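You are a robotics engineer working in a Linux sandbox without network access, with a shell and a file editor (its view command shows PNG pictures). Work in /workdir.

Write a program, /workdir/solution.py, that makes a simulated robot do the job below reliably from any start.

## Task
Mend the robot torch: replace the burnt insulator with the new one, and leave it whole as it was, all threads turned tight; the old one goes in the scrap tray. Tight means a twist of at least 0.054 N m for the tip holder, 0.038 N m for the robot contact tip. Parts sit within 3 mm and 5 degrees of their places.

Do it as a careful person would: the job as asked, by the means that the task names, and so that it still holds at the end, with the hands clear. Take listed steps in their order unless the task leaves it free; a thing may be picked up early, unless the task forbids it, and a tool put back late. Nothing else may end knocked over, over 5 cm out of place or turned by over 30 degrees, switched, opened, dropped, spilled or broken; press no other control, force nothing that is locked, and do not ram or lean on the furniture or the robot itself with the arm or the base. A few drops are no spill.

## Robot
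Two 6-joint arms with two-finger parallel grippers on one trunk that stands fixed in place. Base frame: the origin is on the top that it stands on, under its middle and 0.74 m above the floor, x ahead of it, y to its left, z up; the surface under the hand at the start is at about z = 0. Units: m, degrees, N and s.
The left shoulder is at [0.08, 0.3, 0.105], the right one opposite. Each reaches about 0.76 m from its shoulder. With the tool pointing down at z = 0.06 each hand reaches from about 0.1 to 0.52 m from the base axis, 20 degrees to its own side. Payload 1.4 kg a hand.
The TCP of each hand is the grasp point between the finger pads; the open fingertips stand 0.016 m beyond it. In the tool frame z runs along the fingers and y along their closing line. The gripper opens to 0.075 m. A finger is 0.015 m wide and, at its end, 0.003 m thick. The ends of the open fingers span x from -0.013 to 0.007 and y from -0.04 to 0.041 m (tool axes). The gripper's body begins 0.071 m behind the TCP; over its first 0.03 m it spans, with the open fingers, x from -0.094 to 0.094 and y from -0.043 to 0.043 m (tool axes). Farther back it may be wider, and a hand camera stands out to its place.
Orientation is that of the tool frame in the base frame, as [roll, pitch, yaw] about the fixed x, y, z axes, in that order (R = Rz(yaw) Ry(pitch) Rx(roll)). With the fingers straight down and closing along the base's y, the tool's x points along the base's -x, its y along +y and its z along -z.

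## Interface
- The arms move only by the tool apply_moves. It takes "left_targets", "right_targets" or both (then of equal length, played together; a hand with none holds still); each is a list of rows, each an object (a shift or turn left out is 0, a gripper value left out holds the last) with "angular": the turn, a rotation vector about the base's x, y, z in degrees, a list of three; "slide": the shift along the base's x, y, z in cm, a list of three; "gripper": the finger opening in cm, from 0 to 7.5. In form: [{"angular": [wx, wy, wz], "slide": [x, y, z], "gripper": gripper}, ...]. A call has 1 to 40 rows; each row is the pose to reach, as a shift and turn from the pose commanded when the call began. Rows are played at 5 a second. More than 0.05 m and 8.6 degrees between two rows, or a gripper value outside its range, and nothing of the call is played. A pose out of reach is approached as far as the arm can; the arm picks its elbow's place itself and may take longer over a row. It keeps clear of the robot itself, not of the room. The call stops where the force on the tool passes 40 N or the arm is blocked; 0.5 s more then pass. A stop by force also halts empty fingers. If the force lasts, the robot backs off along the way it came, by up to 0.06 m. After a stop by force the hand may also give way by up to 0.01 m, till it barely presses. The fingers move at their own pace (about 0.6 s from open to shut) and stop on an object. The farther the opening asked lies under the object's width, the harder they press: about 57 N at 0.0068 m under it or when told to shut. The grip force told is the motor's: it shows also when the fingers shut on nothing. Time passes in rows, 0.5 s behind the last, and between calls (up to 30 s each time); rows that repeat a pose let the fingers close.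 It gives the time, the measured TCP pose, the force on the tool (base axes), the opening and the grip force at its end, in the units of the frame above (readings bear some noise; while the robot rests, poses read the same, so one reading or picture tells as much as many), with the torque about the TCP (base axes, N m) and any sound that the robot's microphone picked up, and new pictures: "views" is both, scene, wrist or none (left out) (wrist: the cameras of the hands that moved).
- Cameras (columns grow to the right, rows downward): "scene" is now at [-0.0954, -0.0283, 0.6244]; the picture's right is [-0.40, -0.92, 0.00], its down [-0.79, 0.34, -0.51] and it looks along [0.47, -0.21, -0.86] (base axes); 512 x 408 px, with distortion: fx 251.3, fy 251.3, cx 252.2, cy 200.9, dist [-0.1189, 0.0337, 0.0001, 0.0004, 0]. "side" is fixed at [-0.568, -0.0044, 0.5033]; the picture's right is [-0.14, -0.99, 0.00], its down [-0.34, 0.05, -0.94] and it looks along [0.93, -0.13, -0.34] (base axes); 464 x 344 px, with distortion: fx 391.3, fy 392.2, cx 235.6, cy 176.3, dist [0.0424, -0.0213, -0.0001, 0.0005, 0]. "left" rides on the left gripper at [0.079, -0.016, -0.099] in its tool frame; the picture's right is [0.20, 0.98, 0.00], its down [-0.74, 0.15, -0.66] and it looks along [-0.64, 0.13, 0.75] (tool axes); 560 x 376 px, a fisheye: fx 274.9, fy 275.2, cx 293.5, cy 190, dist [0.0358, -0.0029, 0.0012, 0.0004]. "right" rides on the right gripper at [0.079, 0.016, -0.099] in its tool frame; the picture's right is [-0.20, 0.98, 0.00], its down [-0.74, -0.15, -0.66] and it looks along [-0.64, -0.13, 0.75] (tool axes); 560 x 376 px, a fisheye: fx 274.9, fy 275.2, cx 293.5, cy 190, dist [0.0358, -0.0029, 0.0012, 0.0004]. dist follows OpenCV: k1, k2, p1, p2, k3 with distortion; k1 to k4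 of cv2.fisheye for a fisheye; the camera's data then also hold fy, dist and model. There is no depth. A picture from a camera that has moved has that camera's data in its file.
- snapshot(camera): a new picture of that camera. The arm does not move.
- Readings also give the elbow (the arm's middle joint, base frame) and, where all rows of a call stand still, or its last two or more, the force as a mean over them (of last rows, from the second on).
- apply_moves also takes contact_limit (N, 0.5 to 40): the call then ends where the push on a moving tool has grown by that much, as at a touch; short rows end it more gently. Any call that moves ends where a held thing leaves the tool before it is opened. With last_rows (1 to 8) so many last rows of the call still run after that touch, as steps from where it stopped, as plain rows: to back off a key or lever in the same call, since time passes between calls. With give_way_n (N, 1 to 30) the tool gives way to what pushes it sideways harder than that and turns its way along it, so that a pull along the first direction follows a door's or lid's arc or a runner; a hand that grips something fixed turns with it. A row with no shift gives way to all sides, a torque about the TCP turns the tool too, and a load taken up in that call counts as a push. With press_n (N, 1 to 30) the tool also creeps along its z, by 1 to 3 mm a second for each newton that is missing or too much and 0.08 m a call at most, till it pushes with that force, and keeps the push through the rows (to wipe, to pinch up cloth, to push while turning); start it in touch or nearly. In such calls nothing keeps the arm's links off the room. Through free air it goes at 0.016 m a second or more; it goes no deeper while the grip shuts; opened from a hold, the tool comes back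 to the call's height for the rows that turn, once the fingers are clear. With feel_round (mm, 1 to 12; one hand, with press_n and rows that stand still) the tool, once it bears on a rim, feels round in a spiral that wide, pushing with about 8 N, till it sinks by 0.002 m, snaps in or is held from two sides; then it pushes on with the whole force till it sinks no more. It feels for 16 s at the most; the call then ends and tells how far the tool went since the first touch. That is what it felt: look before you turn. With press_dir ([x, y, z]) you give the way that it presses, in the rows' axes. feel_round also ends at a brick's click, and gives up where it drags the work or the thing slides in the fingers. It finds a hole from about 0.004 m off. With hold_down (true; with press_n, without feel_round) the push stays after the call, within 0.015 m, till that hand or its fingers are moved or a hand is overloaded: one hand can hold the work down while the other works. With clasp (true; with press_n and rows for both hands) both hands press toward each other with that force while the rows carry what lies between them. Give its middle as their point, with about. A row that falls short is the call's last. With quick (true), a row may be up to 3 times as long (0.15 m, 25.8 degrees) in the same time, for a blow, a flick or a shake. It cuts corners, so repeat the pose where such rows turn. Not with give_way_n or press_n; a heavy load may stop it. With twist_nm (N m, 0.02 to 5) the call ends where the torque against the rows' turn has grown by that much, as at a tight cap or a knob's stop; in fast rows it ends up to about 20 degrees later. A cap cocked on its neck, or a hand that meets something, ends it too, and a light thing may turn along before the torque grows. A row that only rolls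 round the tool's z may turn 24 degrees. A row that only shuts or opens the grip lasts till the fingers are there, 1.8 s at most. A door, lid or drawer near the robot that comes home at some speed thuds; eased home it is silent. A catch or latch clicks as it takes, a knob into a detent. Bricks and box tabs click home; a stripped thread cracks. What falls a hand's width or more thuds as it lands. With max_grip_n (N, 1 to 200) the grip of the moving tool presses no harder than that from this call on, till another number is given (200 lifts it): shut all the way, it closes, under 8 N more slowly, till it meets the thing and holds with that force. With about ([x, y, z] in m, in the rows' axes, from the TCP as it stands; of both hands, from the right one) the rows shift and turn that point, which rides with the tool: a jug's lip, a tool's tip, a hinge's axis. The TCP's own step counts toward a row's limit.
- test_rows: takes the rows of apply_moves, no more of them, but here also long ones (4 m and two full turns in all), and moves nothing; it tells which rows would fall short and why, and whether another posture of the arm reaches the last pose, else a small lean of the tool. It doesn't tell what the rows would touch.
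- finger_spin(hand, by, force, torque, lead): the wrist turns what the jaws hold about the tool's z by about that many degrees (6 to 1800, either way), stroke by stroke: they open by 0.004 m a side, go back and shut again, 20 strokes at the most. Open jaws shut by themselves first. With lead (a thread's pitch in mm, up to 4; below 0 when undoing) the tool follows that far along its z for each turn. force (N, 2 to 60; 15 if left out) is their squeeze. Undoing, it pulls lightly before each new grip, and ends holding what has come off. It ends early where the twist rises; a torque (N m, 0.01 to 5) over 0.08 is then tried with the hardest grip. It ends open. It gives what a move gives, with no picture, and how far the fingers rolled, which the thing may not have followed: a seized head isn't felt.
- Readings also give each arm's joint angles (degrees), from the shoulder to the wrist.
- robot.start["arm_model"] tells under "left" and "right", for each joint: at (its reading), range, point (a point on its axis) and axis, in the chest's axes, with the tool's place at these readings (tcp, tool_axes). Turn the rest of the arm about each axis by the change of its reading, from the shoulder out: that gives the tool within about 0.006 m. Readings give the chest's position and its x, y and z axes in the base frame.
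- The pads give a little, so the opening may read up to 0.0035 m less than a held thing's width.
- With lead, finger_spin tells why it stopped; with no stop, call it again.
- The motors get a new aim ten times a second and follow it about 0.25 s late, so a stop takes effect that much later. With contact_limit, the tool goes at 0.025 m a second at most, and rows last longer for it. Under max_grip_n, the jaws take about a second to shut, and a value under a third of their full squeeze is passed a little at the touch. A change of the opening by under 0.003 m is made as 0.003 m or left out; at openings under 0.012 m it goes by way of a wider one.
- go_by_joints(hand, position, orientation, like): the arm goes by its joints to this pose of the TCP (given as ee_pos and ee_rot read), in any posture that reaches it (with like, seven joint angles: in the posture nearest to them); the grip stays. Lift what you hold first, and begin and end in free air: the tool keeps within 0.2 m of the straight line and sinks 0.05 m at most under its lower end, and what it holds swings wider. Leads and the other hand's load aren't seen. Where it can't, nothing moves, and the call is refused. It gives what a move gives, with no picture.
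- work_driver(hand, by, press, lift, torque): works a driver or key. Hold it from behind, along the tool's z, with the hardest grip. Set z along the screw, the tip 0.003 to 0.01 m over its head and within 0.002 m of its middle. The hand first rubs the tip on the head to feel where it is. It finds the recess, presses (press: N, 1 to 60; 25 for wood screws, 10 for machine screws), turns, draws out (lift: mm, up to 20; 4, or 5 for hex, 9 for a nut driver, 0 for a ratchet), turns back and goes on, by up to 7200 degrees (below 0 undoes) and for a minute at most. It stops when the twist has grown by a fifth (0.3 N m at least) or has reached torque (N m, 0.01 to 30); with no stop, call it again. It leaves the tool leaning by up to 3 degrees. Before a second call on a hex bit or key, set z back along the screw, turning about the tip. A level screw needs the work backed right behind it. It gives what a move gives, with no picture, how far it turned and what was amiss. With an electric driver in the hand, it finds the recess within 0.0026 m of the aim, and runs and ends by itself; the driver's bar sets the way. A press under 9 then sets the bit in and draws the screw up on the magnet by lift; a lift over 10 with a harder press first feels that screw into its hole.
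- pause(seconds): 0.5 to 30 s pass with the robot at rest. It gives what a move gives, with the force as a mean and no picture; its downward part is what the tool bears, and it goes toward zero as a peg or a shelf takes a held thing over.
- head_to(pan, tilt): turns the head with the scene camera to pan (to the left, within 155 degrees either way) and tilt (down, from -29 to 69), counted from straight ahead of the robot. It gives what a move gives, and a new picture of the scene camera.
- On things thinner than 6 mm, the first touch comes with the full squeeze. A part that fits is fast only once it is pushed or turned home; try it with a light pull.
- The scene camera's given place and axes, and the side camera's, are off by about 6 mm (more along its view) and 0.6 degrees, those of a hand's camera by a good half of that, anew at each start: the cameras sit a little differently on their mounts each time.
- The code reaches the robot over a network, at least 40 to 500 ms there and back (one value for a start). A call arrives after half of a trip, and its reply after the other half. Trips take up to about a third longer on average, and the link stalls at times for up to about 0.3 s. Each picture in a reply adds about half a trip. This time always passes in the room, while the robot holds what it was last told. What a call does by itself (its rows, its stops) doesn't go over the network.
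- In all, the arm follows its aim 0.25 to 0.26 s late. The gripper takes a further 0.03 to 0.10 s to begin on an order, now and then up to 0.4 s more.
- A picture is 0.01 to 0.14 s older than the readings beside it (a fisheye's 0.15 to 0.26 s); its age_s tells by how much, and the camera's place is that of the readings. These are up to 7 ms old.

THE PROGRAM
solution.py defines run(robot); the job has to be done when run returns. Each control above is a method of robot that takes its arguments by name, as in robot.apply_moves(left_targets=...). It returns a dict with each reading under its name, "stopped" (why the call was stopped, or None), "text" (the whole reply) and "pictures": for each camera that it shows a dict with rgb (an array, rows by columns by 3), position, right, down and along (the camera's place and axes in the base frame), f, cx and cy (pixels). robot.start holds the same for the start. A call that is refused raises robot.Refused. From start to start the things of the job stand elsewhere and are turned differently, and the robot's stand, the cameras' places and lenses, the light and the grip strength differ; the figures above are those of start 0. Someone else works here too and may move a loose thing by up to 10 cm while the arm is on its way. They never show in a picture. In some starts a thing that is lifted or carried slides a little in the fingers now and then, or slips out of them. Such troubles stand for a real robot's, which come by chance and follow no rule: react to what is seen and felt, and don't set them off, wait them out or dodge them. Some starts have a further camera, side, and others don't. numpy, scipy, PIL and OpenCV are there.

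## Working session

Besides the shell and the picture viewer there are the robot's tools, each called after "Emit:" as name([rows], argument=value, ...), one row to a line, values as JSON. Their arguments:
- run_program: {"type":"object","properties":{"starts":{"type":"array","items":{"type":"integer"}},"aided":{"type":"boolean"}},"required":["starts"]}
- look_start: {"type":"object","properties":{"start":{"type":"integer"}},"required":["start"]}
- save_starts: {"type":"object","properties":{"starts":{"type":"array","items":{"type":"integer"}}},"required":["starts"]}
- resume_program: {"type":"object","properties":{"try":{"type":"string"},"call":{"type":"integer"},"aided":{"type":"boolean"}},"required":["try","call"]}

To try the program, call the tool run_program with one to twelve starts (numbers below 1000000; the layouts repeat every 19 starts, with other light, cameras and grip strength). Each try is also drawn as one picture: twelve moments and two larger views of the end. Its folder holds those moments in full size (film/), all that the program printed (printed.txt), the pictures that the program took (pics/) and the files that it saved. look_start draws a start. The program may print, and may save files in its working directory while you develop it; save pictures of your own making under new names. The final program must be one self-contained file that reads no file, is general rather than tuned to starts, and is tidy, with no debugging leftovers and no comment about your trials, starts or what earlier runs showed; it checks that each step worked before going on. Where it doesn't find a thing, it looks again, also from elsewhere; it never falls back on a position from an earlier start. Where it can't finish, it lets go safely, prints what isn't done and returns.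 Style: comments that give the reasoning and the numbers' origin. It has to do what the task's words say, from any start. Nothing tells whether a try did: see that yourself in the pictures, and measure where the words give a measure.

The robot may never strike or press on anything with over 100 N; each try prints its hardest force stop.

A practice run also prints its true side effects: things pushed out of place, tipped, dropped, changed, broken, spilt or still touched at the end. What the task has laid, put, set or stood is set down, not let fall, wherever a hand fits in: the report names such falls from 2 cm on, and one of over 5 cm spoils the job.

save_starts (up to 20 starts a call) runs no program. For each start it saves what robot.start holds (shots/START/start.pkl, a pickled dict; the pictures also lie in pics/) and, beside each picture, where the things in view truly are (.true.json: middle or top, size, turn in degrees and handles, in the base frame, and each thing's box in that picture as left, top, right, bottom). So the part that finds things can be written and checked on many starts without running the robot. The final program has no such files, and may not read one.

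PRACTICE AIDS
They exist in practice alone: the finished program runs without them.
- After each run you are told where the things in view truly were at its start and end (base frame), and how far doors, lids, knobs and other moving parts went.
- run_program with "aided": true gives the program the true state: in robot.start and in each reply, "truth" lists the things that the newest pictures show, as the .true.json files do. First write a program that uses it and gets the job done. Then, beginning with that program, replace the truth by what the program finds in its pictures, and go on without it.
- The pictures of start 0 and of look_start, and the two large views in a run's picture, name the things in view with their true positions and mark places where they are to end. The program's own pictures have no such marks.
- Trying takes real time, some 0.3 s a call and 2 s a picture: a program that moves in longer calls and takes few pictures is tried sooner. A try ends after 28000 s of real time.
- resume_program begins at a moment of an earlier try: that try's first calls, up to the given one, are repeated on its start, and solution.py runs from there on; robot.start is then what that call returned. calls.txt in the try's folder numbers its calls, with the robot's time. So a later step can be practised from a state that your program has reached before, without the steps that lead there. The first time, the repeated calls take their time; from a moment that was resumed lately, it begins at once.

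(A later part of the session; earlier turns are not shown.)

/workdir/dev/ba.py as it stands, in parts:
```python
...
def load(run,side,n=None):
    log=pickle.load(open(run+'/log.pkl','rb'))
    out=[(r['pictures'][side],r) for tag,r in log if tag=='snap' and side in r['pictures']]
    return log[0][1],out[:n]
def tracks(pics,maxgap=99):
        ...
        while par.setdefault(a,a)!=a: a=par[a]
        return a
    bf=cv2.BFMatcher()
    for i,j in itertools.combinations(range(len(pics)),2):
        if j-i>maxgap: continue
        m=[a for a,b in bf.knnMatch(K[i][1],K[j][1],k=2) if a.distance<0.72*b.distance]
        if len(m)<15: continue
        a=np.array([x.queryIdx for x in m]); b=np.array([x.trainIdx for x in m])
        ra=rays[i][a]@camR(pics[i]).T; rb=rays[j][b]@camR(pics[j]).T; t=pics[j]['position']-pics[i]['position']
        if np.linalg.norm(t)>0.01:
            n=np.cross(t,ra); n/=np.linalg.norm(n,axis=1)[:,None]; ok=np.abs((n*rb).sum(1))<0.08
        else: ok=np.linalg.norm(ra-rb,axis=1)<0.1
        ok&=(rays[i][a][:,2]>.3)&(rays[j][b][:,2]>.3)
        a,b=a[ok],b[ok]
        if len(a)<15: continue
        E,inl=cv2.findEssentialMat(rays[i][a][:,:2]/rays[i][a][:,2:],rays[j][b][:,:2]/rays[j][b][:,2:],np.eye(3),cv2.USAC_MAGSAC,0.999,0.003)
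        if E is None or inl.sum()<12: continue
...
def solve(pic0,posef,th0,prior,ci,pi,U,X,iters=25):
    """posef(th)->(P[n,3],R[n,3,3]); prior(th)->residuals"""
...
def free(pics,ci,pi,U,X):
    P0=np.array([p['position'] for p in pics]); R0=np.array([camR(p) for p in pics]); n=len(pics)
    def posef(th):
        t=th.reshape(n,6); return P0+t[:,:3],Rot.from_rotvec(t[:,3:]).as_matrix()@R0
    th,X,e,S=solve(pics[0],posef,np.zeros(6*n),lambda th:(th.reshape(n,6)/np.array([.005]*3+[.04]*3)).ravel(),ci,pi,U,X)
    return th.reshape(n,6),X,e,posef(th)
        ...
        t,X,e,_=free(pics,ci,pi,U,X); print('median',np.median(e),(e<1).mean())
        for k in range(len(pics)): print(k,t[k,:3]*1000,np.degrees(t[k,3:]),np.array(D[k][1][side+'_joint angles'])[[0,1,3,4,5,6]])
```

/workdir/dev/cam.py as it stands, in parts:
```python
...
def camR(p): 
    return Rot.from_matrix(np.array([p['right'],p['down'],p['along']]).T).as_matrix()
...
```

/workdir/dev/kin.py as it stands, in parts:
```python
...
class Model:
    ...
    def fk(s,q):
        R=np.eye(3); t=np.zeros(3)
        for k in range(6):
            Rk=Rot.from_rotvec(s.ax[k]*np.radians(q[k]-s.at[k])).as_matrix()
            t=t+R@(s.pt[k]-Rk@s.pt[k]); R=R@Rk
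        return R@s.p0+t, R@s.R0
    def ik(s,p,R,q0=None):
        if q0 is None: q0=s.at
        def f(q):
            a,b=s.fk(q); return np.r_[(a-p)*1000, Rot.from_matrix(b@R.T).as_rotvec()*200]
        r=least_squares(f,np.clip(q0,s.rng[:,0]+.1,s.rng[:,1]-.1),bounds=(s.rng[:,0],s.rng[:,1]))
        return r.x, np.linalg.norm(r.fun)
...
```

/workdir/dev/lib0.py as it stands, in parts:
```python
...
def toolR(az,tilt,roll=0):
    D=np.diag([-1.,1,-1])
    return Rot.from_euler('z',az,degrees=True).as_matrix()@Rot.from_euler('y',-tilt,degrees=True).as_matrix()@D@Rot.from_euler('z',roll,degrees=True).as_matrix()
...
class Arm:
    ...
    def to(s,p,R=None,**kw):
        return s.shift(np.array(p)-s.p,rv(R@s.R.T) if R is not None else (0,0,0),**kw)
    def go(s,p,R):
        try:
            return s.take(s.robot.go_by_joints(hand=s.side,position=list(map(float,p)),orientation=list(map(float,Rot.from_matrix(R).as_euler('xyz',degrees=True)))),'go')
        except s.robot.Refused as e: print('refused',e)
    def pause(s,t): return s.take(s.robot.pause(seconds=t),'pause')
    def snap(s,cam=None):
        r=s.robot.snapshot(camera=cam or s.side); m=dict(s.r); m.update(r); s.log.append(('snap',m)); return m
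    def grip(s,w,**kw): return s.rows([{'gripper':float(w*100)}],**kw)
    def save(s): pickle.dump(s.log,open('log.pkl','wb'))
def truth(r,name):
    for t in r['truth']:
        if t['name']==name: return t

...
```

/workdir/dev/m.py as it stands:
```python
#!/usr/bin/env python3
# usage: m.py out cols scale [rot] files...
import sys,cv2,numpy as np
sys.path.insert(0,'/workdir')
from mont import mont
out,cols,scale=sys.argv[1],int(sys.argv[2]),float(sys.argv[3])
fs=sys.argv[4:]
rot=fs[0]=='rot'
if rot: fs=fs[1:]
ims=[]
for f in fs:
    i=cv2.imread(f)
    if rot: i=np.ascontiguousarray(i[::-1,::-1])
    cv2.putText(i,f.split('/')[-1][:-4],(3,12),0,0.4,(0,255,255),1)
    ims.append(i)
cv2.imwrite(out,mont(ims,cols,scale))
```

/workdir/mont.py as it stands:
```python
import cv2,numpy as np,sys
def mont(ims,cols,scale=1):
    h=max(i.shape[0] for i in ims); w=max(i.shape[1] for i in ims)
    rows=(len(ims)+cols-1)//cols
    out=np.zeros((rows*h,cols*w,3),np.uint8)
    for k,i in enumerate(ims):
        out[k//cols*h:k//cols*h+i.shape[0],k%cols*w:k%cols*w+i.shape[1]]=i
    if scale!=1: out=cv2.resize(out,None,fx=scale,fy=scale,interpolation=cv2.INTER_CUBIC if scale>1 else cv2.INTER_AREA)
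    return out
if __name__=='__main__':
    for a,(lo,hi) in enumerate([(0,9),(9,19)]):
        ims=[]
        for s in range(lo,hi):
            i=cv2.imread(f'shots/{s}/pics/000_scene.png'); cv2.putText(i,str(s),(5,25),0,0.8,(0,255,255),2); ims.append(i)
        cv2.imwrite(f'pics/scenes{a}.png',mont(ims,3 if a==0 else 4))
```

```bash
cd /workdir; sed -n '/^class Model/,/^def toolR/p' dev/kin.py | sed '$d' > /tmp/model.txt; (echo "from scipy.optimize import least_squares"; cat /tmp/model.txt) >> dev/lib0.py; cat > dev/e4.py <<'E'
def run(robot):
    c=np.array(truth(robot.start,'long gas nozzle')['centre'])
    side='left' if c[1]>0 else 'right'
    A=Arm(robot,side); M=Model(robot.start,side)
    base=np.array([0.06,0.3 if side=='left' else -0.3,0])
    d=c-base; az=np.degrees(np.arctan2(d[1],d[0])); u=np.array([np.cos(np.radians(az)),np.sin(np.radians(az)),0]); v=np.array([-u[1],u[0],0])
    c[2]=0
    A.to(A.p+[0,0,0.08],toolR(0,25))
    p0=c-0.05*u+0.2*Z; R0=toolR(az,20)
    A.go(p0,R0)
    q0,_=M.ik(p0,R0); print(q0)
    def goq(q):
        A.go(*M.fk(q)); A.pause(1.0); A.snap(); A.log[-1][1]['qc']=q.copy(); A.log[-1][1]['truth']=None
    for j,amp in enumerate([20,5,6,8,20,50]):
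        for f in [0.5,1,0.5,0,-0.5,-1,-0.5,0]:
            q=q0.copy(); q[j]+=f*amp; goq(q)
    rng=np.random.default_rng(0)
    n=0
    while n<22:
        a,b=rng.uniform(-0.13,0.05),rng.uniform(-0.1,0.1); z=rng.uniform(0.175,0.26)
        R=toolR(az,rng.uniform(5,40))
        R=Rot.from_euler('z',rng.uniform(-50,50),degrees=True).as_matrix()@R
        p=c+a*u+b*v+z*Z
        q,e=M.ik(p,R,q0)
        if e>0.1: continue
        goq(q); n+=1
    A.go(p0,R0)
    for w in [0.06,0.045,0.03,0.015,0.0]:
        A.grip(w); A.pause(0.5); A.snap()
    A.save()
E
cat dev/lib0.py dev/e4.py > solution.py
```

```text
(no output)
```

Emit:
run_program(starts=[0,3,10], aided=true)

```text
start 0: the program ran to its end; ended at 200 s after 228 calls; force stops 0; side effects: none; picture: runs/007_start0/film.png
truly, at the start (base frame, m): new insulator middle [0.179, -0.199, 0.006], turned -111.0 degrees; robot contact tip middle [0.299, -0.182, 0.123], turned -45.0 degrees; long gas nozzle middle [0.299, -0.182, 0.095], turned -45.0 degrees; scrap top [0.372, -0.351, 0.004], turned -22.0 degrees; scrap tray middle [0.372, -0.351, 0.013], turned -22.0 degrees; magnifying glass middle [0.204, 0.43, 0.009], turned -20.0 degrees; parts block middle [0.179, 0.026, 0.009], turned -72.0 degrees; leaflet middle [0.558, -0.009, 0.133], turned -56.0 degrees
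truly, at the end (base frame, m): new insulator middle [0.179, -0.199, 0.006], turned -111.0 degrees; robot contact tip middle [0.299, -0.182, 0.123], turned -45.0 degrees; long gas nozzle middle [0.299, -0.182, 0.095], turned -45.0 degrees; scrap top [0.372, -0.351, 0.004], turned -22.0 degrees; magnifying glass middle [0.204, 0.43, 0.009], turned -20.0 degrees; scrap tray middle [0.372, -0.351, 0.013], turned -22.0 degrees; parts block middle [0.179, 0.026, 0.009], turned -72.0 degrees; leaflet middle [0.558, -0.009, 0.133], turned -56.0 degrees
[ 26.2611 -18.074  102.2049  75.8662  89.9931  -0.0191]

start 3: the program ran to its end; ended at 247 s after 228 calls; force stops 0; side effects: none; picture: runs/007_start3/film.png
truly, at the start (base frame, m): new insulator middle [0.404, 0.118, 0.006], turned 137.0 degrees; robot contact tip middle [0.384, 0.267, 0.123], turned -135.0 degrees; long gas nozzle middle [0.384, 0.267, 0.095], turned -135.0 degrees; scrap top [0.286, -0.013, 0.004], turned -157.0 degrees; scrap tray middle [0.286, -0.013, 0.013], turned -157.0 degrees; parts block middle [0.503, 0.417, 0.009], turned -152.0 degrees; leaflet middle [0.637, 0.081, 0.133], turned -140.0 degrees
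truly, at the end (base frame, m): new insulator middle [0.404, 0.118, 0.006], turned 137.0 degrees; robot contact tip middle [0.384, 0.267, 0.123], turned -135.0 degrees; long gas nozzle middle [0.384, 0.267, 0.095], turned -135.0 degrees; scrap top [0.286, -0.013, 0.004], turned -157.0 degrees; scrap tray middle [0.286, -0.013, 0.013], turned -157.0 degrees; parts block middle [0.503, 0.417, 0.009], turned -152.0 degrees; leaflet middle [0.637, 0.081, 0.133], turned -140.0 degrees
[ 5.8112 -5.7806 92.6499 73.1331 89.9996 -0.0005]

start 10: the program ran to its end; ended at 262 s after 228 calls; force stops 0; side effects: none; picture: runs/007_start10/film.png
truly, at the start (base frame, m): new insulator middle [0.267, -0.253, 0.006], turned -152.0 degrees; robot contact tip middle [0.334, -0.217, 0.123], turned -45.0 degrees; long gas nozzle middle [0.334, -0.217, 0.095], turned -45.0 degrees; scrap top [0.54, -0.396, 0.004], turned -30.0 degrees; magnifying glass middle [0.239, 0.395, 0.009], turned -20.0 degrees; scrap tray middle [0.54, -0.396, 0.013], turned -30.0 degrees; leaflet middle [0.621, -0.15, 0.133], turned -33.0 degrees; parts block middle [0.143, -0.082, 0.009], turned -32.0 degrees
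truly, at the end (base frame, m): new insulator middle [0.267, -0.253, 0.006], turned -152.0 degrees; robot contact tip middle [0.334, -0.217, 0.123], turned -45.0 degrees; long gas nozzle middle [0.334, -0.217, 0.095], turned -45.0 degrees; scrap top [0.54, -0.396, 0.004], turned -30.0 degrees; magnifying glass middle [0.239, 0.395, 0.009], turned -20.0 degrees; parts block middle [0.143, -0.082, 0.009], turned -32.0 degrees; leaflet middle [0.621, -0.15, 0.133], turned -33.0 degrees; scrap tray middle [0.54, -0.396, 0.013], turned -30.0 degrees
[ 16.8588 -13.9997  99.3356  74.6653  90.001    0.0082]
```

```bash
cd /workdir; cat > dev/t2.py <<'E'
from ba import *
from kin import Model
for run,side in [('runs/007_start0','right'),('runs/007_start3','left'),('runs/007_start10','right')]:
    st,D=load(run,side,70); pics=[d[0] for d in D]
    ci,pi,U,X=tracks(pics,12); print(len(X),len(ci),np.bincount(ci).min())
    t,X,e,(P,R)=free(pics,ci,pi,U,X); print('median',np.median(e),(e<1).mean())
    for d in D: d[0]['rgb']=None
    pickle.dump((st,D,ci,pi,U,X,e,P,R),open(run+'/ba.pkl','wb'))
E
time python3 dev/t2.py
cat > dev/t3.py <<'E'
from ba import *
from kin import Model
for run,side in [('runs/007_start0','right'),('runs/007_start3','left'),('runs/007_start10','right')]:
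    st,D,ci,pi,U,X,e,P,R=pickle.load(open(run+'/ba.pkl','rb'))
    M=Model(st,side); n=len(D)
    Q=np.array([np.array(d[1][side+'_joint angles'])[[0,1,3,4,5,6]] for d in D])
    T=[M.fk(q) for q in Q]
    dp=np.array([T[k][0]-D[k][1][side+'_ee_pos'] for k in range(n)]); print('fk err',dp.mean(0)*1000,dp.std(0)*1000)
    # mount as read
    mp=np.mean([T[k][1].T@(D[k][0]['position']-T[k][0]) for k in range(n)],0); mR=Rot.from_matrix([T[k][1].T@camR(D[k][0]) for k in range(n)]).mean().as_matrix()
    print('mount',mp*1000)
    # refine q on the read camera pose
    for k in range(n):
        Rt=camR(D[k][0])@mR.T; Q[k]=M.ik(D[k][0]['position']-Rt@mp,Rt,Q[k])[0]
    QC=np.array([d[1]['qc'] for d in D])
    def model(x,k,dq=0):
        p,Rr=M.fk(Q[k]+x[13:19]+dq); pc=p+Rr@(mp+x[7:10]/1000); Rc=Rr@Rot.from_rotvec(x[10:13],degrees=True).as_matrix()@mR
        G=Rot.from_rotvec(x[3:6],degrees=True).as_matrix()
        return np.r_[(G@(P[k]-P[0])*(1+x[6]/100)+P[0]+x[:3]/1000-pc)*1000, Rot.from_matrix(G@R[k]@Rc.T).as_rotvec(degrees=True)*4]
    r=least_squares(lambda x:np.r_[np.concatenate([model(x,k) for k in range(n)]),x*0.05],np.zeros(19))
    x=r.x; print('gauge',x[:7],'mount',x[7:13],'off',x[13:]); print('rms',r.fun[:6*n].reshape(n,6).std(0)/[1,1,1,4,4,4])
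    DQ=np.array([least_squares(lambda d:model(x,k,d),np.zeros(6)).x for k in range(n)])
    import matplotlib; matplotlib.use('Agg'); import matplotlib.pyplot as plt
    f,ax=plt.subplots(6,1,figsize=(14,12))
    for j in range(6): ax[j].plot(DQ[:,j],'o-'); ax[j].plot((Q-QC)[:,j],'.-'); ax[j].plot((Q[:,j]-Q[0,j])/np.ptp(Q[:,j]),'k:'); ax[j].grid()
    plt.tight_layout(); plt.savefig('pics/dq_%s.png'%run.split('_')[-1],dpi=90)
E
python3 dev/t3.py
```

```text
1805 16086 68
median 0.2041164015841678 0.9164490861618799
1482 11523 55
median 0.21881470421166885 0.906187624750499
1595 14529 90
median 0.22860323906515337 0.9025397480900268
fk err [-0.02  0.08  0.07] [0.18 0.17 0.2 ]
mount [ 78.59  16.1  -99.39]
gauge [-3.8   4.08  4.49 -0.47  2.58 -7.19 -0.61] mount [ 1.65  2.63 -5.23 -0.46 -0.26 -0.57] off [-3.47  0.77  0.39  1.87  0.91  4.6 ]
rms [0.23 0.31 0.37 0.07 0.06 0.11]
real	1m21.530s
user	1m39.802s
sys	0m6.212s
Traceback (most recent call last):
  File "/workdir/dev/t3.py", line 23, in <module>
    import matplotlib; matplotlib.use('Agg'); import matplotlib.pyplot as plt
    ^^^^^^^^^^^^^^^^^
ModuleNotFoundError: No module named 'matplotlib'
```

```bash
cd /workdir; cat > dev/plot.py <<'E'
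import cv2,numpy as np
COL=[(200,0,0),(0,0,220),(0,150,0),(0,0,0),(200,0,200),(0,160,200)]
def plot(series,w=600,h=170,title='',x=None,lines=True):
    im=np.full((h,w,3),255,np.uint8); lo=min(np.nanmin(s) for s in series); hi=max(np.nanmax(s) for s in series)+1e-9
    for c,s in zip(COL,series):
        xx=np.arange(len(s)) if x is None else np.asarray(x)
        pts=np.c_[40+(xx-xx.min())/(np.ptp(xx)+1e-9)*(w-50),h-8-(np.array(s)-lo)/(hi-lo)*(h-20)].astype(np.int32)
        if lines: cv2.polylines(im,[pts],False,c,1,cv2.LINE_AA)
        for p in pts: cv2.circle(im,tuple(p),2,c,-1)
    y0=int(h-8-(0-lo)/(hi-lo)*(h-20)); cv2.line(im,(40,y0),(w,y0),(180,180,180),1)
    cv2.putText(im,'%.2f'%hi,(0,14),0,0.4,(0,0,0)); cv2.putText(im,'%.2f'%lo,(0,h-4),0,0.4,(0,0,0)); cv2.putText(im,title,(50,12),0,0.4,(0,0,0))
    cv2.rectangle(im,(0,0),(w-1,h-1),(100,100,100))
    return im
E
python3 - <<'E'
s=open('/workdir/dev/t3.py').read()
s=s[:s.index("    import matplotlib")]
s=s.replace("from kin import Model","from kin import Model\nfrom plot import plot\ncols=[]")
s+="""    cols.append(np.vstack([plot([DQ[:,j],(Q-QC)[:,j],(Q[:,j]-Q[0,j])/np.ptp(Q[:,j])],title='j%d'%j) for j in range(6)]))
cv2.imwrite('pics/a.png',np.hstack(cols))
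"""
open('/workdir/dev/t3.py','w').write(s)
E
python3 dev/t3.py
```

```text
fk err [-0.02  0.08  0.07] [0.18 0.17 0.2 ]
mount [ 78.59  16.1  -99.39]
gauge [-3.8   4.08  4.49 -0.47  2.58 -7.19 -0.61] mount [ 1.65  2.63 -5.23 -0.46 -0.26 -0.57] off [-3.47  0.77  0.39  1.87  0.91  4.6 ]
rms [0.23 0.31 0.37 0.07 0.06 0.11]
fk err [ 0.08 -0.01 -0.1 ] [0.18 0.22 0.24]
mount [ 78.86 -16.42 -99.42]
gauge [-2.53 -0.06  4.87 -1.59 -0.42  1.16  1.48] mount [ 2.92 -0.88 -4.29 -0.47 -0.29  0.46] off [-1.65  0.04 -0.25 -0.07 -2.19  0.59]
rms [0.31 0.45 0.49 0.07 0.06 0.11]
fk err [ 0.02  0.   -0.1 ] [0.16 0.18 0.25]
mount [ 78.47  16.53 -99.52]
gauge [ 0.4  -3.52 -4.31 -0.3  -1.15  5.34  2.82] mount [ 3.38 -1.14  1.35 -0.33  0.4  -0.17] off [ 2.02  0.07 -0.1  -1.48 -0.36 -3.58]
rms [0.24 0.25 0.32 0.08 0.07 0.1 ]
```

View /workdir/pics/a.png

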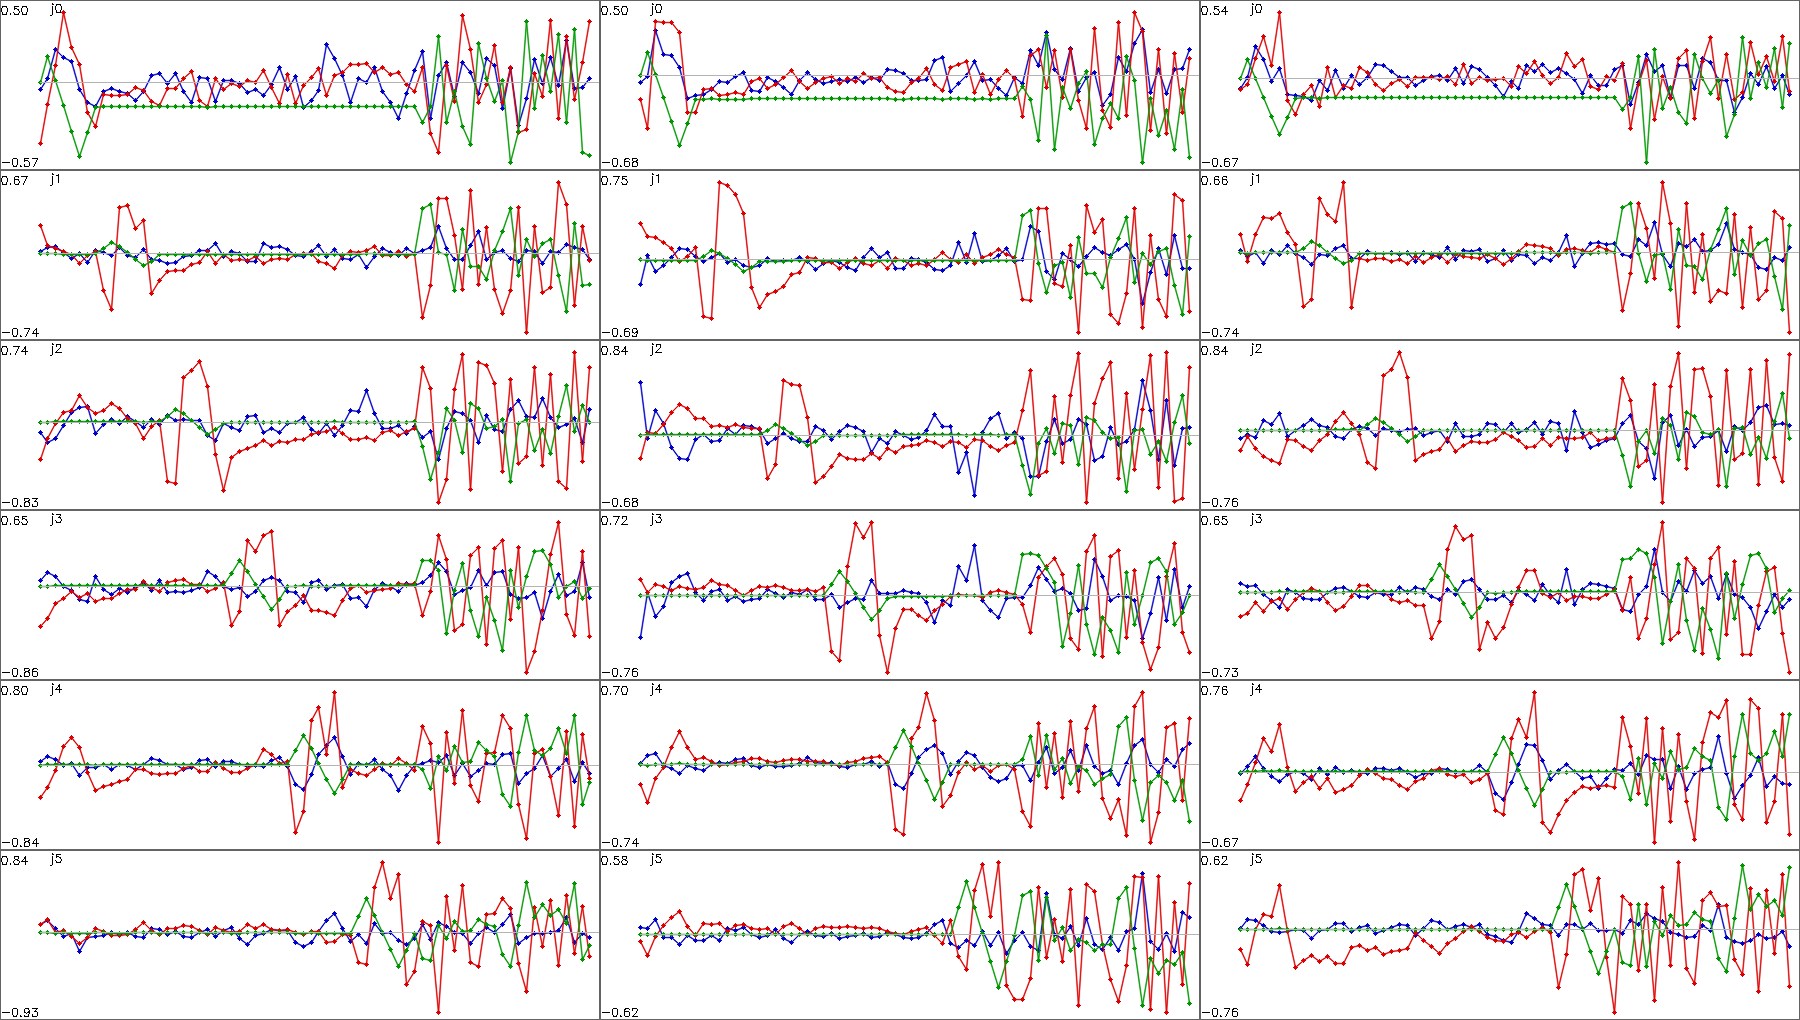

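```bash
cd /workdir; cat > dev/t4.py <<'E'
from ba import *
from kin import Model
def fkall(M,Q):
    n=len(Q); R=np.tile(np.eye(3),(n,1,1)); t=np.zeros((n,3)); pts=[];axs=[]
    for k in range(6):
        pts.append(R@M.pt[k]+t); axs.append(R@M.ax[k])
        Rk=Rot.from_rotvec(M.ax[k]*np.radians(Q[:,k]-M.at[k])[:,None]).as_matrix()
        t=t+np.einsum('nij,nj->ni',R,M.pt[k]-Rk@M.pt[k]); R=R@Rk
    return R@M.p0+t,R@M.R0,np.array(pts),np.array(axs)
def grav(M,Q):
    p,R,pts,axs=fkall(M,Q)
    # masses: upper arm, forearm, wrist, wrist2, hand
    cm=[(1,1.47,(pts[1]+pts[2])/2),(2,0.98,(pts[2]+pts[3])/2),(3,0.47,pts[4]),(4,0.40,pts[5]),(5,0.75,p-0.085*R[:,:,2]+0.005*R[:,:,0])]
    tau=np.zeros((len(Q),6))
    for j in range(6):
        for l,m,c in cm:
            if l>=j: tau[:,j]+=(np.cross(c-pts[j],[0,0,-9.81*m])*axs[j]).sum(1)
    return tau
if __name__=='__main__':
  for run,side in [('runs/007_start0','right'),('runs/007_start3','left'),('runs/007_start10','right')]:
    st,D,ci,pi,U,X,e,P,R=pickle.load(open(run+'/ba.pkl','rb'))
    ok=e<1.0; ci,pi,U=ci[ok],pi[ok],U[ok]
    M=Model(st,side); n=len(D)
    Q=np.array([np.array(d[1][side+'_joint angles'])[[0,1,3,4,5,6]] for d in D])
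    T=[M.fk(q) for q in Q]
    mp=np.mean([T[k][1].T@(D[k][0]['position']-T[k][0]) for k in range(n)],0); mR=Rot.from_matrix([T[k][1].T@camR(D[k][0]) for k in range(n)]).mean().as_matrix()
    for k in range(n):
        Rt=camR(D[k][0])@mR.T; Q[k]=M.ik(D[k][0]['position']-Rt@mp,Rt,Q[k])[0]
    QC=np.array([d[1]['qc'] for d in D]); tau=grav(M,Q)
    if run.endswith('t0'): print('tau',tau.mean(0),tau.std(0))
    dirn=np.zeros((n,6)); 
    for k in range(1,n): dirn[k]=np.clip(dirn[k-1]+(Q[k]-Q[k-1])/0.3,-1,1)
    feats={'grav':tau,'back':dirn,'sgn':np.tanh(tau/0.05),'gain':(Q-Q.mean(0))/50,'lag':Q-QC}
    for use in [[],['grav'],['back'],['lag'],['gain'],['grav','back'],['grav','back','sgn']]:
        def posef(x):
            q=Q+x[6:12]
            for i,u in enumerate(use): q=q+feats[u]*x[12+6*i:18+6*i]
            p,Rr,_,_=fkall(M,q)
            return p+Rr@(mp+x[:3]/1000),Rr@Rot.from_rotvec(x[3:6],degrees=True).as_matrix()@mR
        sig=np.array([3]*3+[.4]*3+[.3,1,1,2,2,2]+[.5]*6*len(use))
        x,X2,e2,S=solve(D[0][0],posef,np.zeros(len(sig)),lambda x:x/sig,ci,pi,U,X,12)
        print(use,'med %.3f rms %.3f'%(np.median(e2),np.sqrt(np.mean(np.minimum(e2,2)**2))),x[:6],x[6:12],*[x[12+6*i:18+6*i] for i in range(len(use))])
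E
time python3 dev/t4.py
```

```text
tau [ 0.    2.76  5.42  0.56 -0.   -0.  ] [0.   0.91 0.16 0.19 0.08 0.03]
[] med 0.393 rms 0.601 [ 4.31  3.9  -7.01 -0.32 -0.42  0.03] [0.01 0.8  0.82 1.35 0.89 3.98]
['grav'] med 0.377 rms 0.589 [ 3.81  3.69 -5.41 -0.33 -0.34  0.04] [0.01 0.42 0.84 1.51 0.89 3.95] [0.   0.04 0.01 0.12 0.55 0.48]
['back'] med 0.301 rms 0.446 [ 3.23  4.3  -6.49 -0.26 -0.36  0.01] [0.2  1.16 0.51 1.41 0.93 3.96] [-0.12 -0.01 -0.01 -0.01 -0.04 -0.03]
['lag'] med 0.352 rms 0.508 [ 3.13  3.85 -6.79 -0.34 -0.4   0.03] [0.17 1.02 0.74 1.34 0.91 4.01] [0.41 0.06 0.03 0.04 0.14 0.12]
['gain'] med 0.376 rms 0.584 [ 2.74  3.61 -4.21 -0.35 -0.43  0.03] [0.01 1.02 0.27 1.95 0.92 3.96] [-0.26 -0.07 -0.22 -0.41 -0.42 -0.04]
['grav', 'back'] med 0.285 rms 0.427 [ 3.03  4.19 -5.02 -0.26 -0.3   0.01] [-0.    0.92  0.43  1.42  0.93  3.93] [0.   0.03 0.03 0.15 0.49 0.63] [-0.12 -0.02 -0.01 -0.   -0.04 -0.03]
['grav', 'back', 'sgn'] med 0.284 rms 0.427 [ 3.04  4.23 -4.99 -0.26 -0.3   0.01] [-0.    0.88  0.44  0.97  0.93  3.93] [0.   0.03 0.02 0.16 0.64 0.16] [-0.12 -0.02 -0.01 -0.   -0.04 -0.03] [ 0.    0.02  0.11  0.39 -0.02  0.04]
[] med 0.381 rms 0.638 [ 4.12 -0.64 -6.69 -0.17 -0.35 -0.  ] [ 0.    0.29  0.08 -0.58 -2.07  0.08]
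['grav'] med 0.372 rms 0.623 [ 3.67 -0.74 -5.51 -0.2  -0.22  0.01] [ 0.   -0.64  1.07 -0.69 -2.08  0.08] [ 0.    0.06 -0.05  0.13  0.53 -0.21]
['back'] med 0.276 rms 0.427 [ 3.93 -1.45 -5.64 -0.29 -0.34  0.03] [-0.    0.73 -0.31 -0.45 -2.06  0.11] [-0.15 -0.01  0.   -0.01 -0.05 -0.01]
['lag'] med 0.342 rms 0.493 [ 3.87 -1.35 -5.68 -0.23 -0.41  0.03] [ 0.    0.72 -0.66 -0.04 -2.03  0.15] [ 0.39  0.03  0.    0.04  0.18 -0.02]
['gain'] med 0.365 rms 0.609 [ 2.34 -1.15 -4.4  -0.26 -0.36  0.03] [-0.    0.48 -0.14 -0.23 -2.12  0.08] [-0.48 -0.09 -0.28 -0.36 -0.49 -0.04]
['grav', 'back'] med 0.269 rms 0.410 [ 4.38 -1.82 -3.78 -0.34 -0.22  0.04] [ 0.    0.69 -1.02 -0.19 -2.09  0.13] [0.   0.01 0.07 0.03 0.62 0.05] [-0.15 -0.01  0.   -0.   -0.05 -0.01]
['grav', 'back', 'sgn'] med 0.267 rms 0.409 [ 4.25 -1.82 -3.82 -0.34 -0.22  0.04] [ 0.    0.51 -0.7  -0.47 -2.09  0.14] [0.   0.02 0.06 0.03 0.43 0.22] [-0.15 -0.02  0.   -0.   -0.05 -0.01] [ 0.    0.13 -0.17  0.25  0.03 -0.01]
[] med 0.412 rms 0.582 [ 5.45 -0.57 -1.26 -0.21  0.3  -0.1 ] [-0.01  0.16  0.59 -2.22 -0.37 -3.66]
['grav'] med 0.403 rms 0.570 [ 5.11 -0.62  0.34 -0.22  0.42 -0.1 ] [-0.01 -0.3   0.81 -2.13 -0.37 -3.66] [ 0.    0.05 -0.01  0.11  0.59  0.04]
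['back'] med 0.341 rms 0.475 [ 4.86 -0.37 -0.46 -0.17  0.32 -0.11] [ 0.    0.39  0.28 -2.05 -0.36 -3.66] [-0.1  -0.   -0.01 -0.02 -0.04 -0.03]
['lag'] med 0.380 rms 0.522 [ 4.46 -0.58 -0.9  -0.21  0.31 -0.1 ] [ 0.    0.37  0.31 -2.03 -0.4  -3.67] [0.39 0.03 0.   0.04 0.14 0.02]
['gain'] med 0.392 rms 0.561 [ 3.75 -0.96  1.3  -0.24  0.27 -0.09] [ 0.    0.17  0.46 -1.84 -0.35 -3.68] [-0.3  -0.05 -0.3  -0.39 -0.47 -0.03]
['grav', 'back'] med 0.329 rms 0.462 [ 4.58 -0.48  1.24 -0.2   0.44 -0.11] [ 0.   -0.09  0.79 -2.17 -0.36 -3.68] [ 0.    0.05 -0.03  0.17  0.56  0.09] [-0.1  -0.01 -0.   -0.01 -0.04 -0.03]
['grav', 'back', 'sgn'] med 0.329 rms 0.462 [ 4.68 -0.43  1.31 -0.19  0.44 -0.11] [ 0.   -0.09  0.67 -2.4  -0.36 -3.67] [ 0.    0.05 -0.03  0.17  0.76  0.44] [-0.1  -0.01 -0.   -0.01 -0.04 -0.03] [ 0.   -0.02  0.17  0.2  -0.03 -0.03]
real	0m11.012s
user	0m19.671s
sys	0m0.199s
```

```bash
cd /workdir
cat > dev/e5.py <<'E'
def run(robot):
    S=Arm(robot,'right'); O=Arm(robot,'left')
    O.go([0.2,0.42,0.25],toolR(20,35))
    p=np.array([0.33,-0.09,0.14])
    O.go([0.30,0.10,0.25],toolR(-50,40))
    def view():
        O.pause(0.5); O.snap(); O.log[-1][1]['truth']=None
    S.go(p,toolR(0,0))
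    for w in [0.075,0.0,0.02]:
        S.grip(w)
        for yaw in ([0] if w else [0,45,90]):
            S.go(p,toolR(yaw,0))
            O.go([0.31,0.0,0.13],toolR(-70,45)); view()
            if yaw==0: O.go([0.33,-0.04,0.10],toolR(-75,40)); view(); O.go([0.31,0.0,0.13],toolR(-70,45))
    S.go(p,toolR(90,0)); view()
    O.save()
E
cat dev/lib0.py dev/e5.py > solution.py
```

```text
(no output)
```

Emit:
run_program(starts=[12], aided=true)

```text
start 12: the program ran to its end; ended at 42 s after 41 calls; force stops 0; side effects: none; picture: runs/008_start12/film.png
truly, at the start (base frame, m): new insulator middle [0.334, 0.405, 0.006], turned -100.0 degrees; robot contact tip middle [0.384, 0.267, 0.123], turned -135.0 degrees; long gas nozzle middle [0.384, 0.267, 0.095], turned -135.0 degrees; scrap top [0.128, 0.102, 0.004], turned -168.0 degrees; scrap tray middle [0.128, 0.102, 0.013], turned -168.0 degrees; parts block middle [0.552, 0.334, 0.009], turned -152.0 degrees; leaflet middle [0.677, 0.117, 0.133], turned -125.0 degrees
truly, at the end (base frame, m): new insulator middle [0.334, 0.405, 0.006], turned -100.0 degrees; robot contact tip middle [0.384, 0.267, 0.123], turned -135.0 degrees; long gas nozzle middle [0.384, 0.267, 0.095], turned -135.0 degrees; scrap top [0.128, 0.102, 0.004], turned -168.0 degrees; scrap tray middle [0.128, 0.102, 0.013], turned -168.0 degrees; leaflet middle [0.677, 0.117, 0.133], turned -125.0 degrees; parts block middle [0.552, 0.334, 0.009], turned -152.0 degrees
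refused it found no way there; nothing moved
refused it found no way there; nothing moved
refused it found no way there; nothing moved
refused it found no way there; nothing moved
refused it found no way there; nothing moved
refused it found no way there; nothing moved
```

```bash
cd /workdir; R=$(ls -d runs/* | tail -1); python3 dev/m.py pics/a.png 3 1.1 rot $(ls $R/pics/*_left.png | sed -n 2,21p)
```

```text
(no output)
```

View /workdir/pics/a.png

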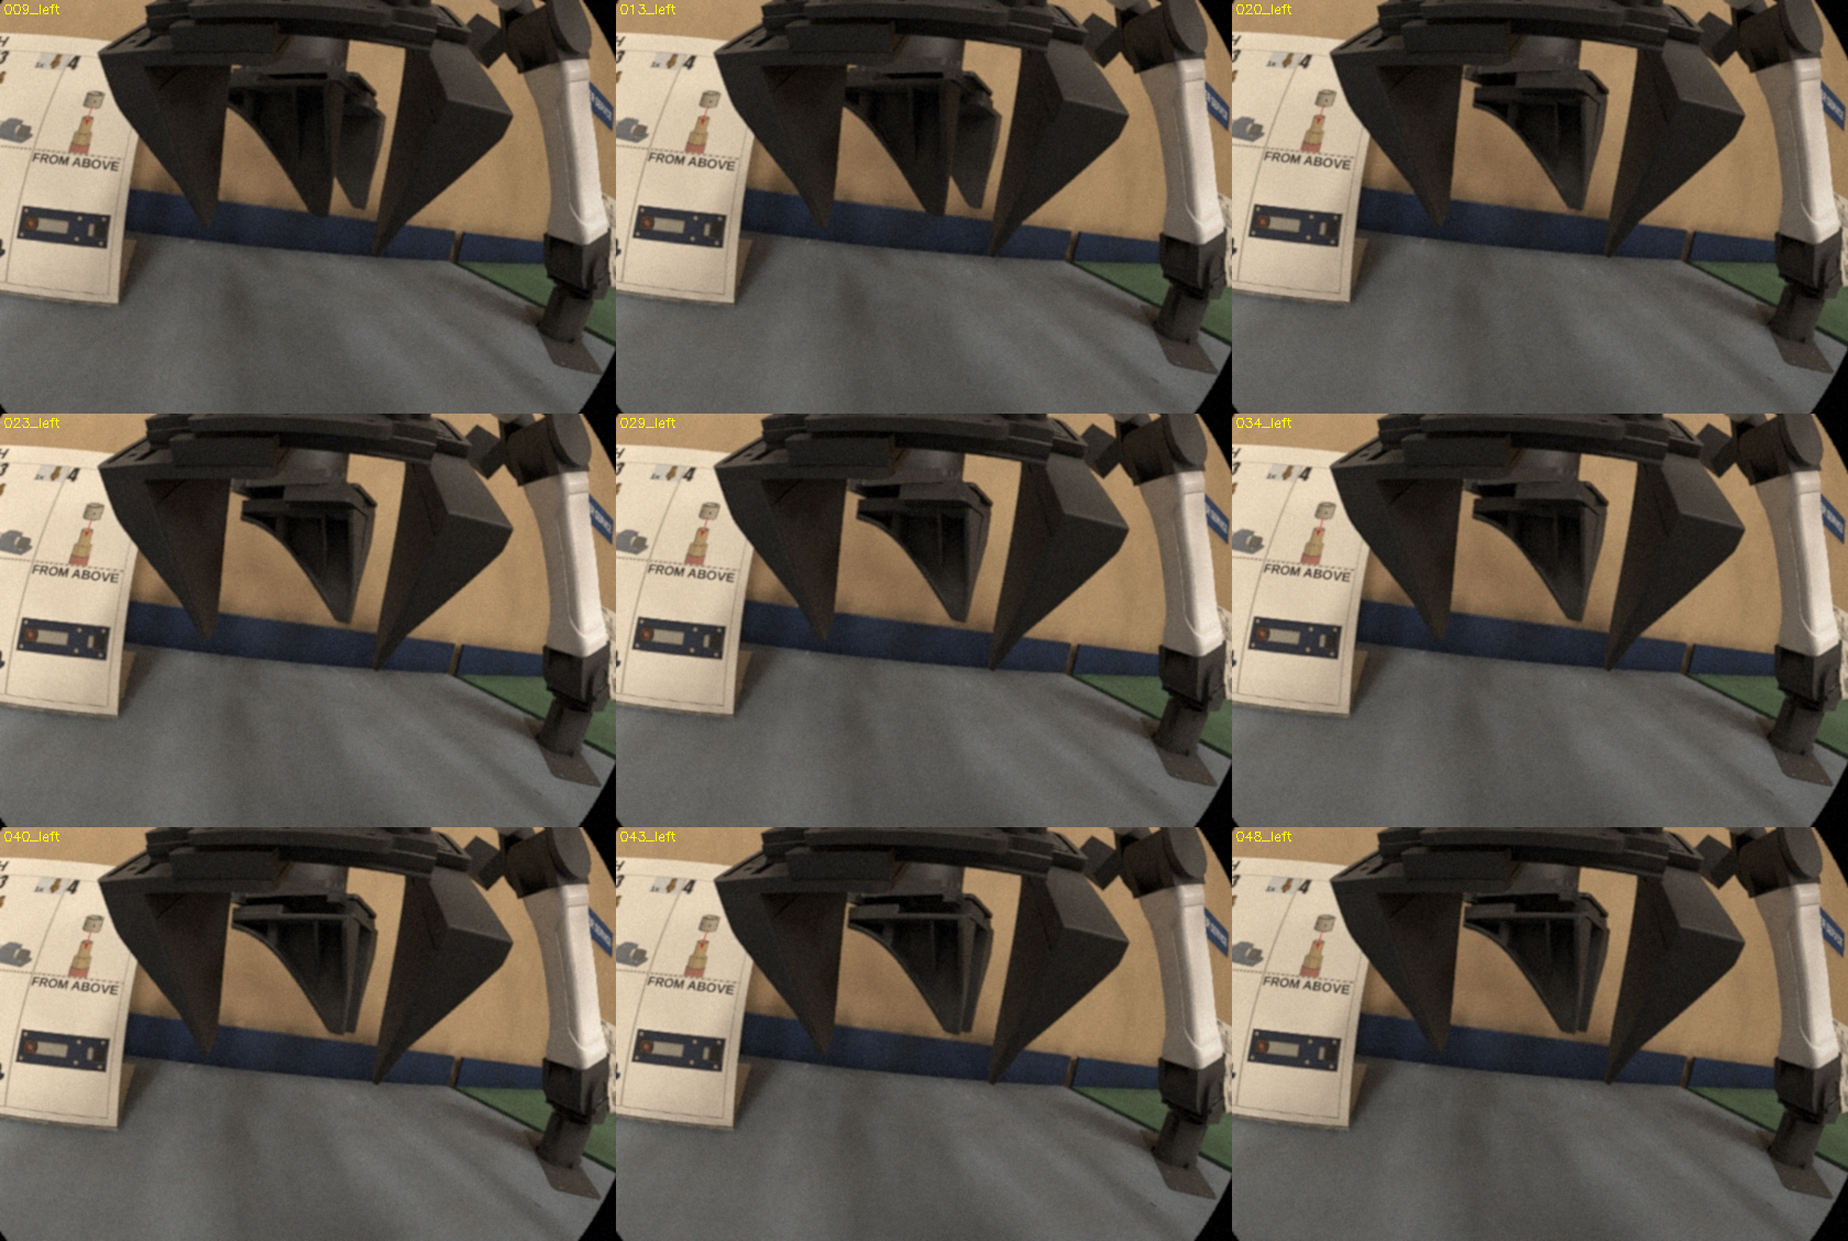

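```bash
cd /workdir
cat > dev/t5.py <<'E'
from ba import *
from mont import mont
st,D=load('runs/007_start0','right')
ims=[]
for k in [4,71,73,74]:
    im=D[k][0]['rgb'][...,::-1]; print(D[k][1]['right_grip_width'])
    im=((im/255.)**0.6*255).astype(np.uint8)[120:376,110:500]
    im=cv2.resize(im,None,fx=2.5,fy=2.5,interpolation=cv2.INTER_CUBIC)
    for x in range(120,500,40): cv2.putText(im,str(x),(int((x-110+.5)*2.5)-10,12),0,0.4,(0,0,255)); cv2.line(im,(int((x-110+.5)*2.5),14),(int((x-110+.5)*2.5),20),(0,0,255))
    for y in range(140,376,40): cv2.putText(im,str(y),(0,int((y-120+.5)*2.5)+4),0,0.4,(0,0,255))
    ims.append(im)
cv2.imwrite('pics/a.png',mont(ims,2))
E
python3 dev/t5.py
```

```text
0.0751
0.045
0.0149
0.0
```

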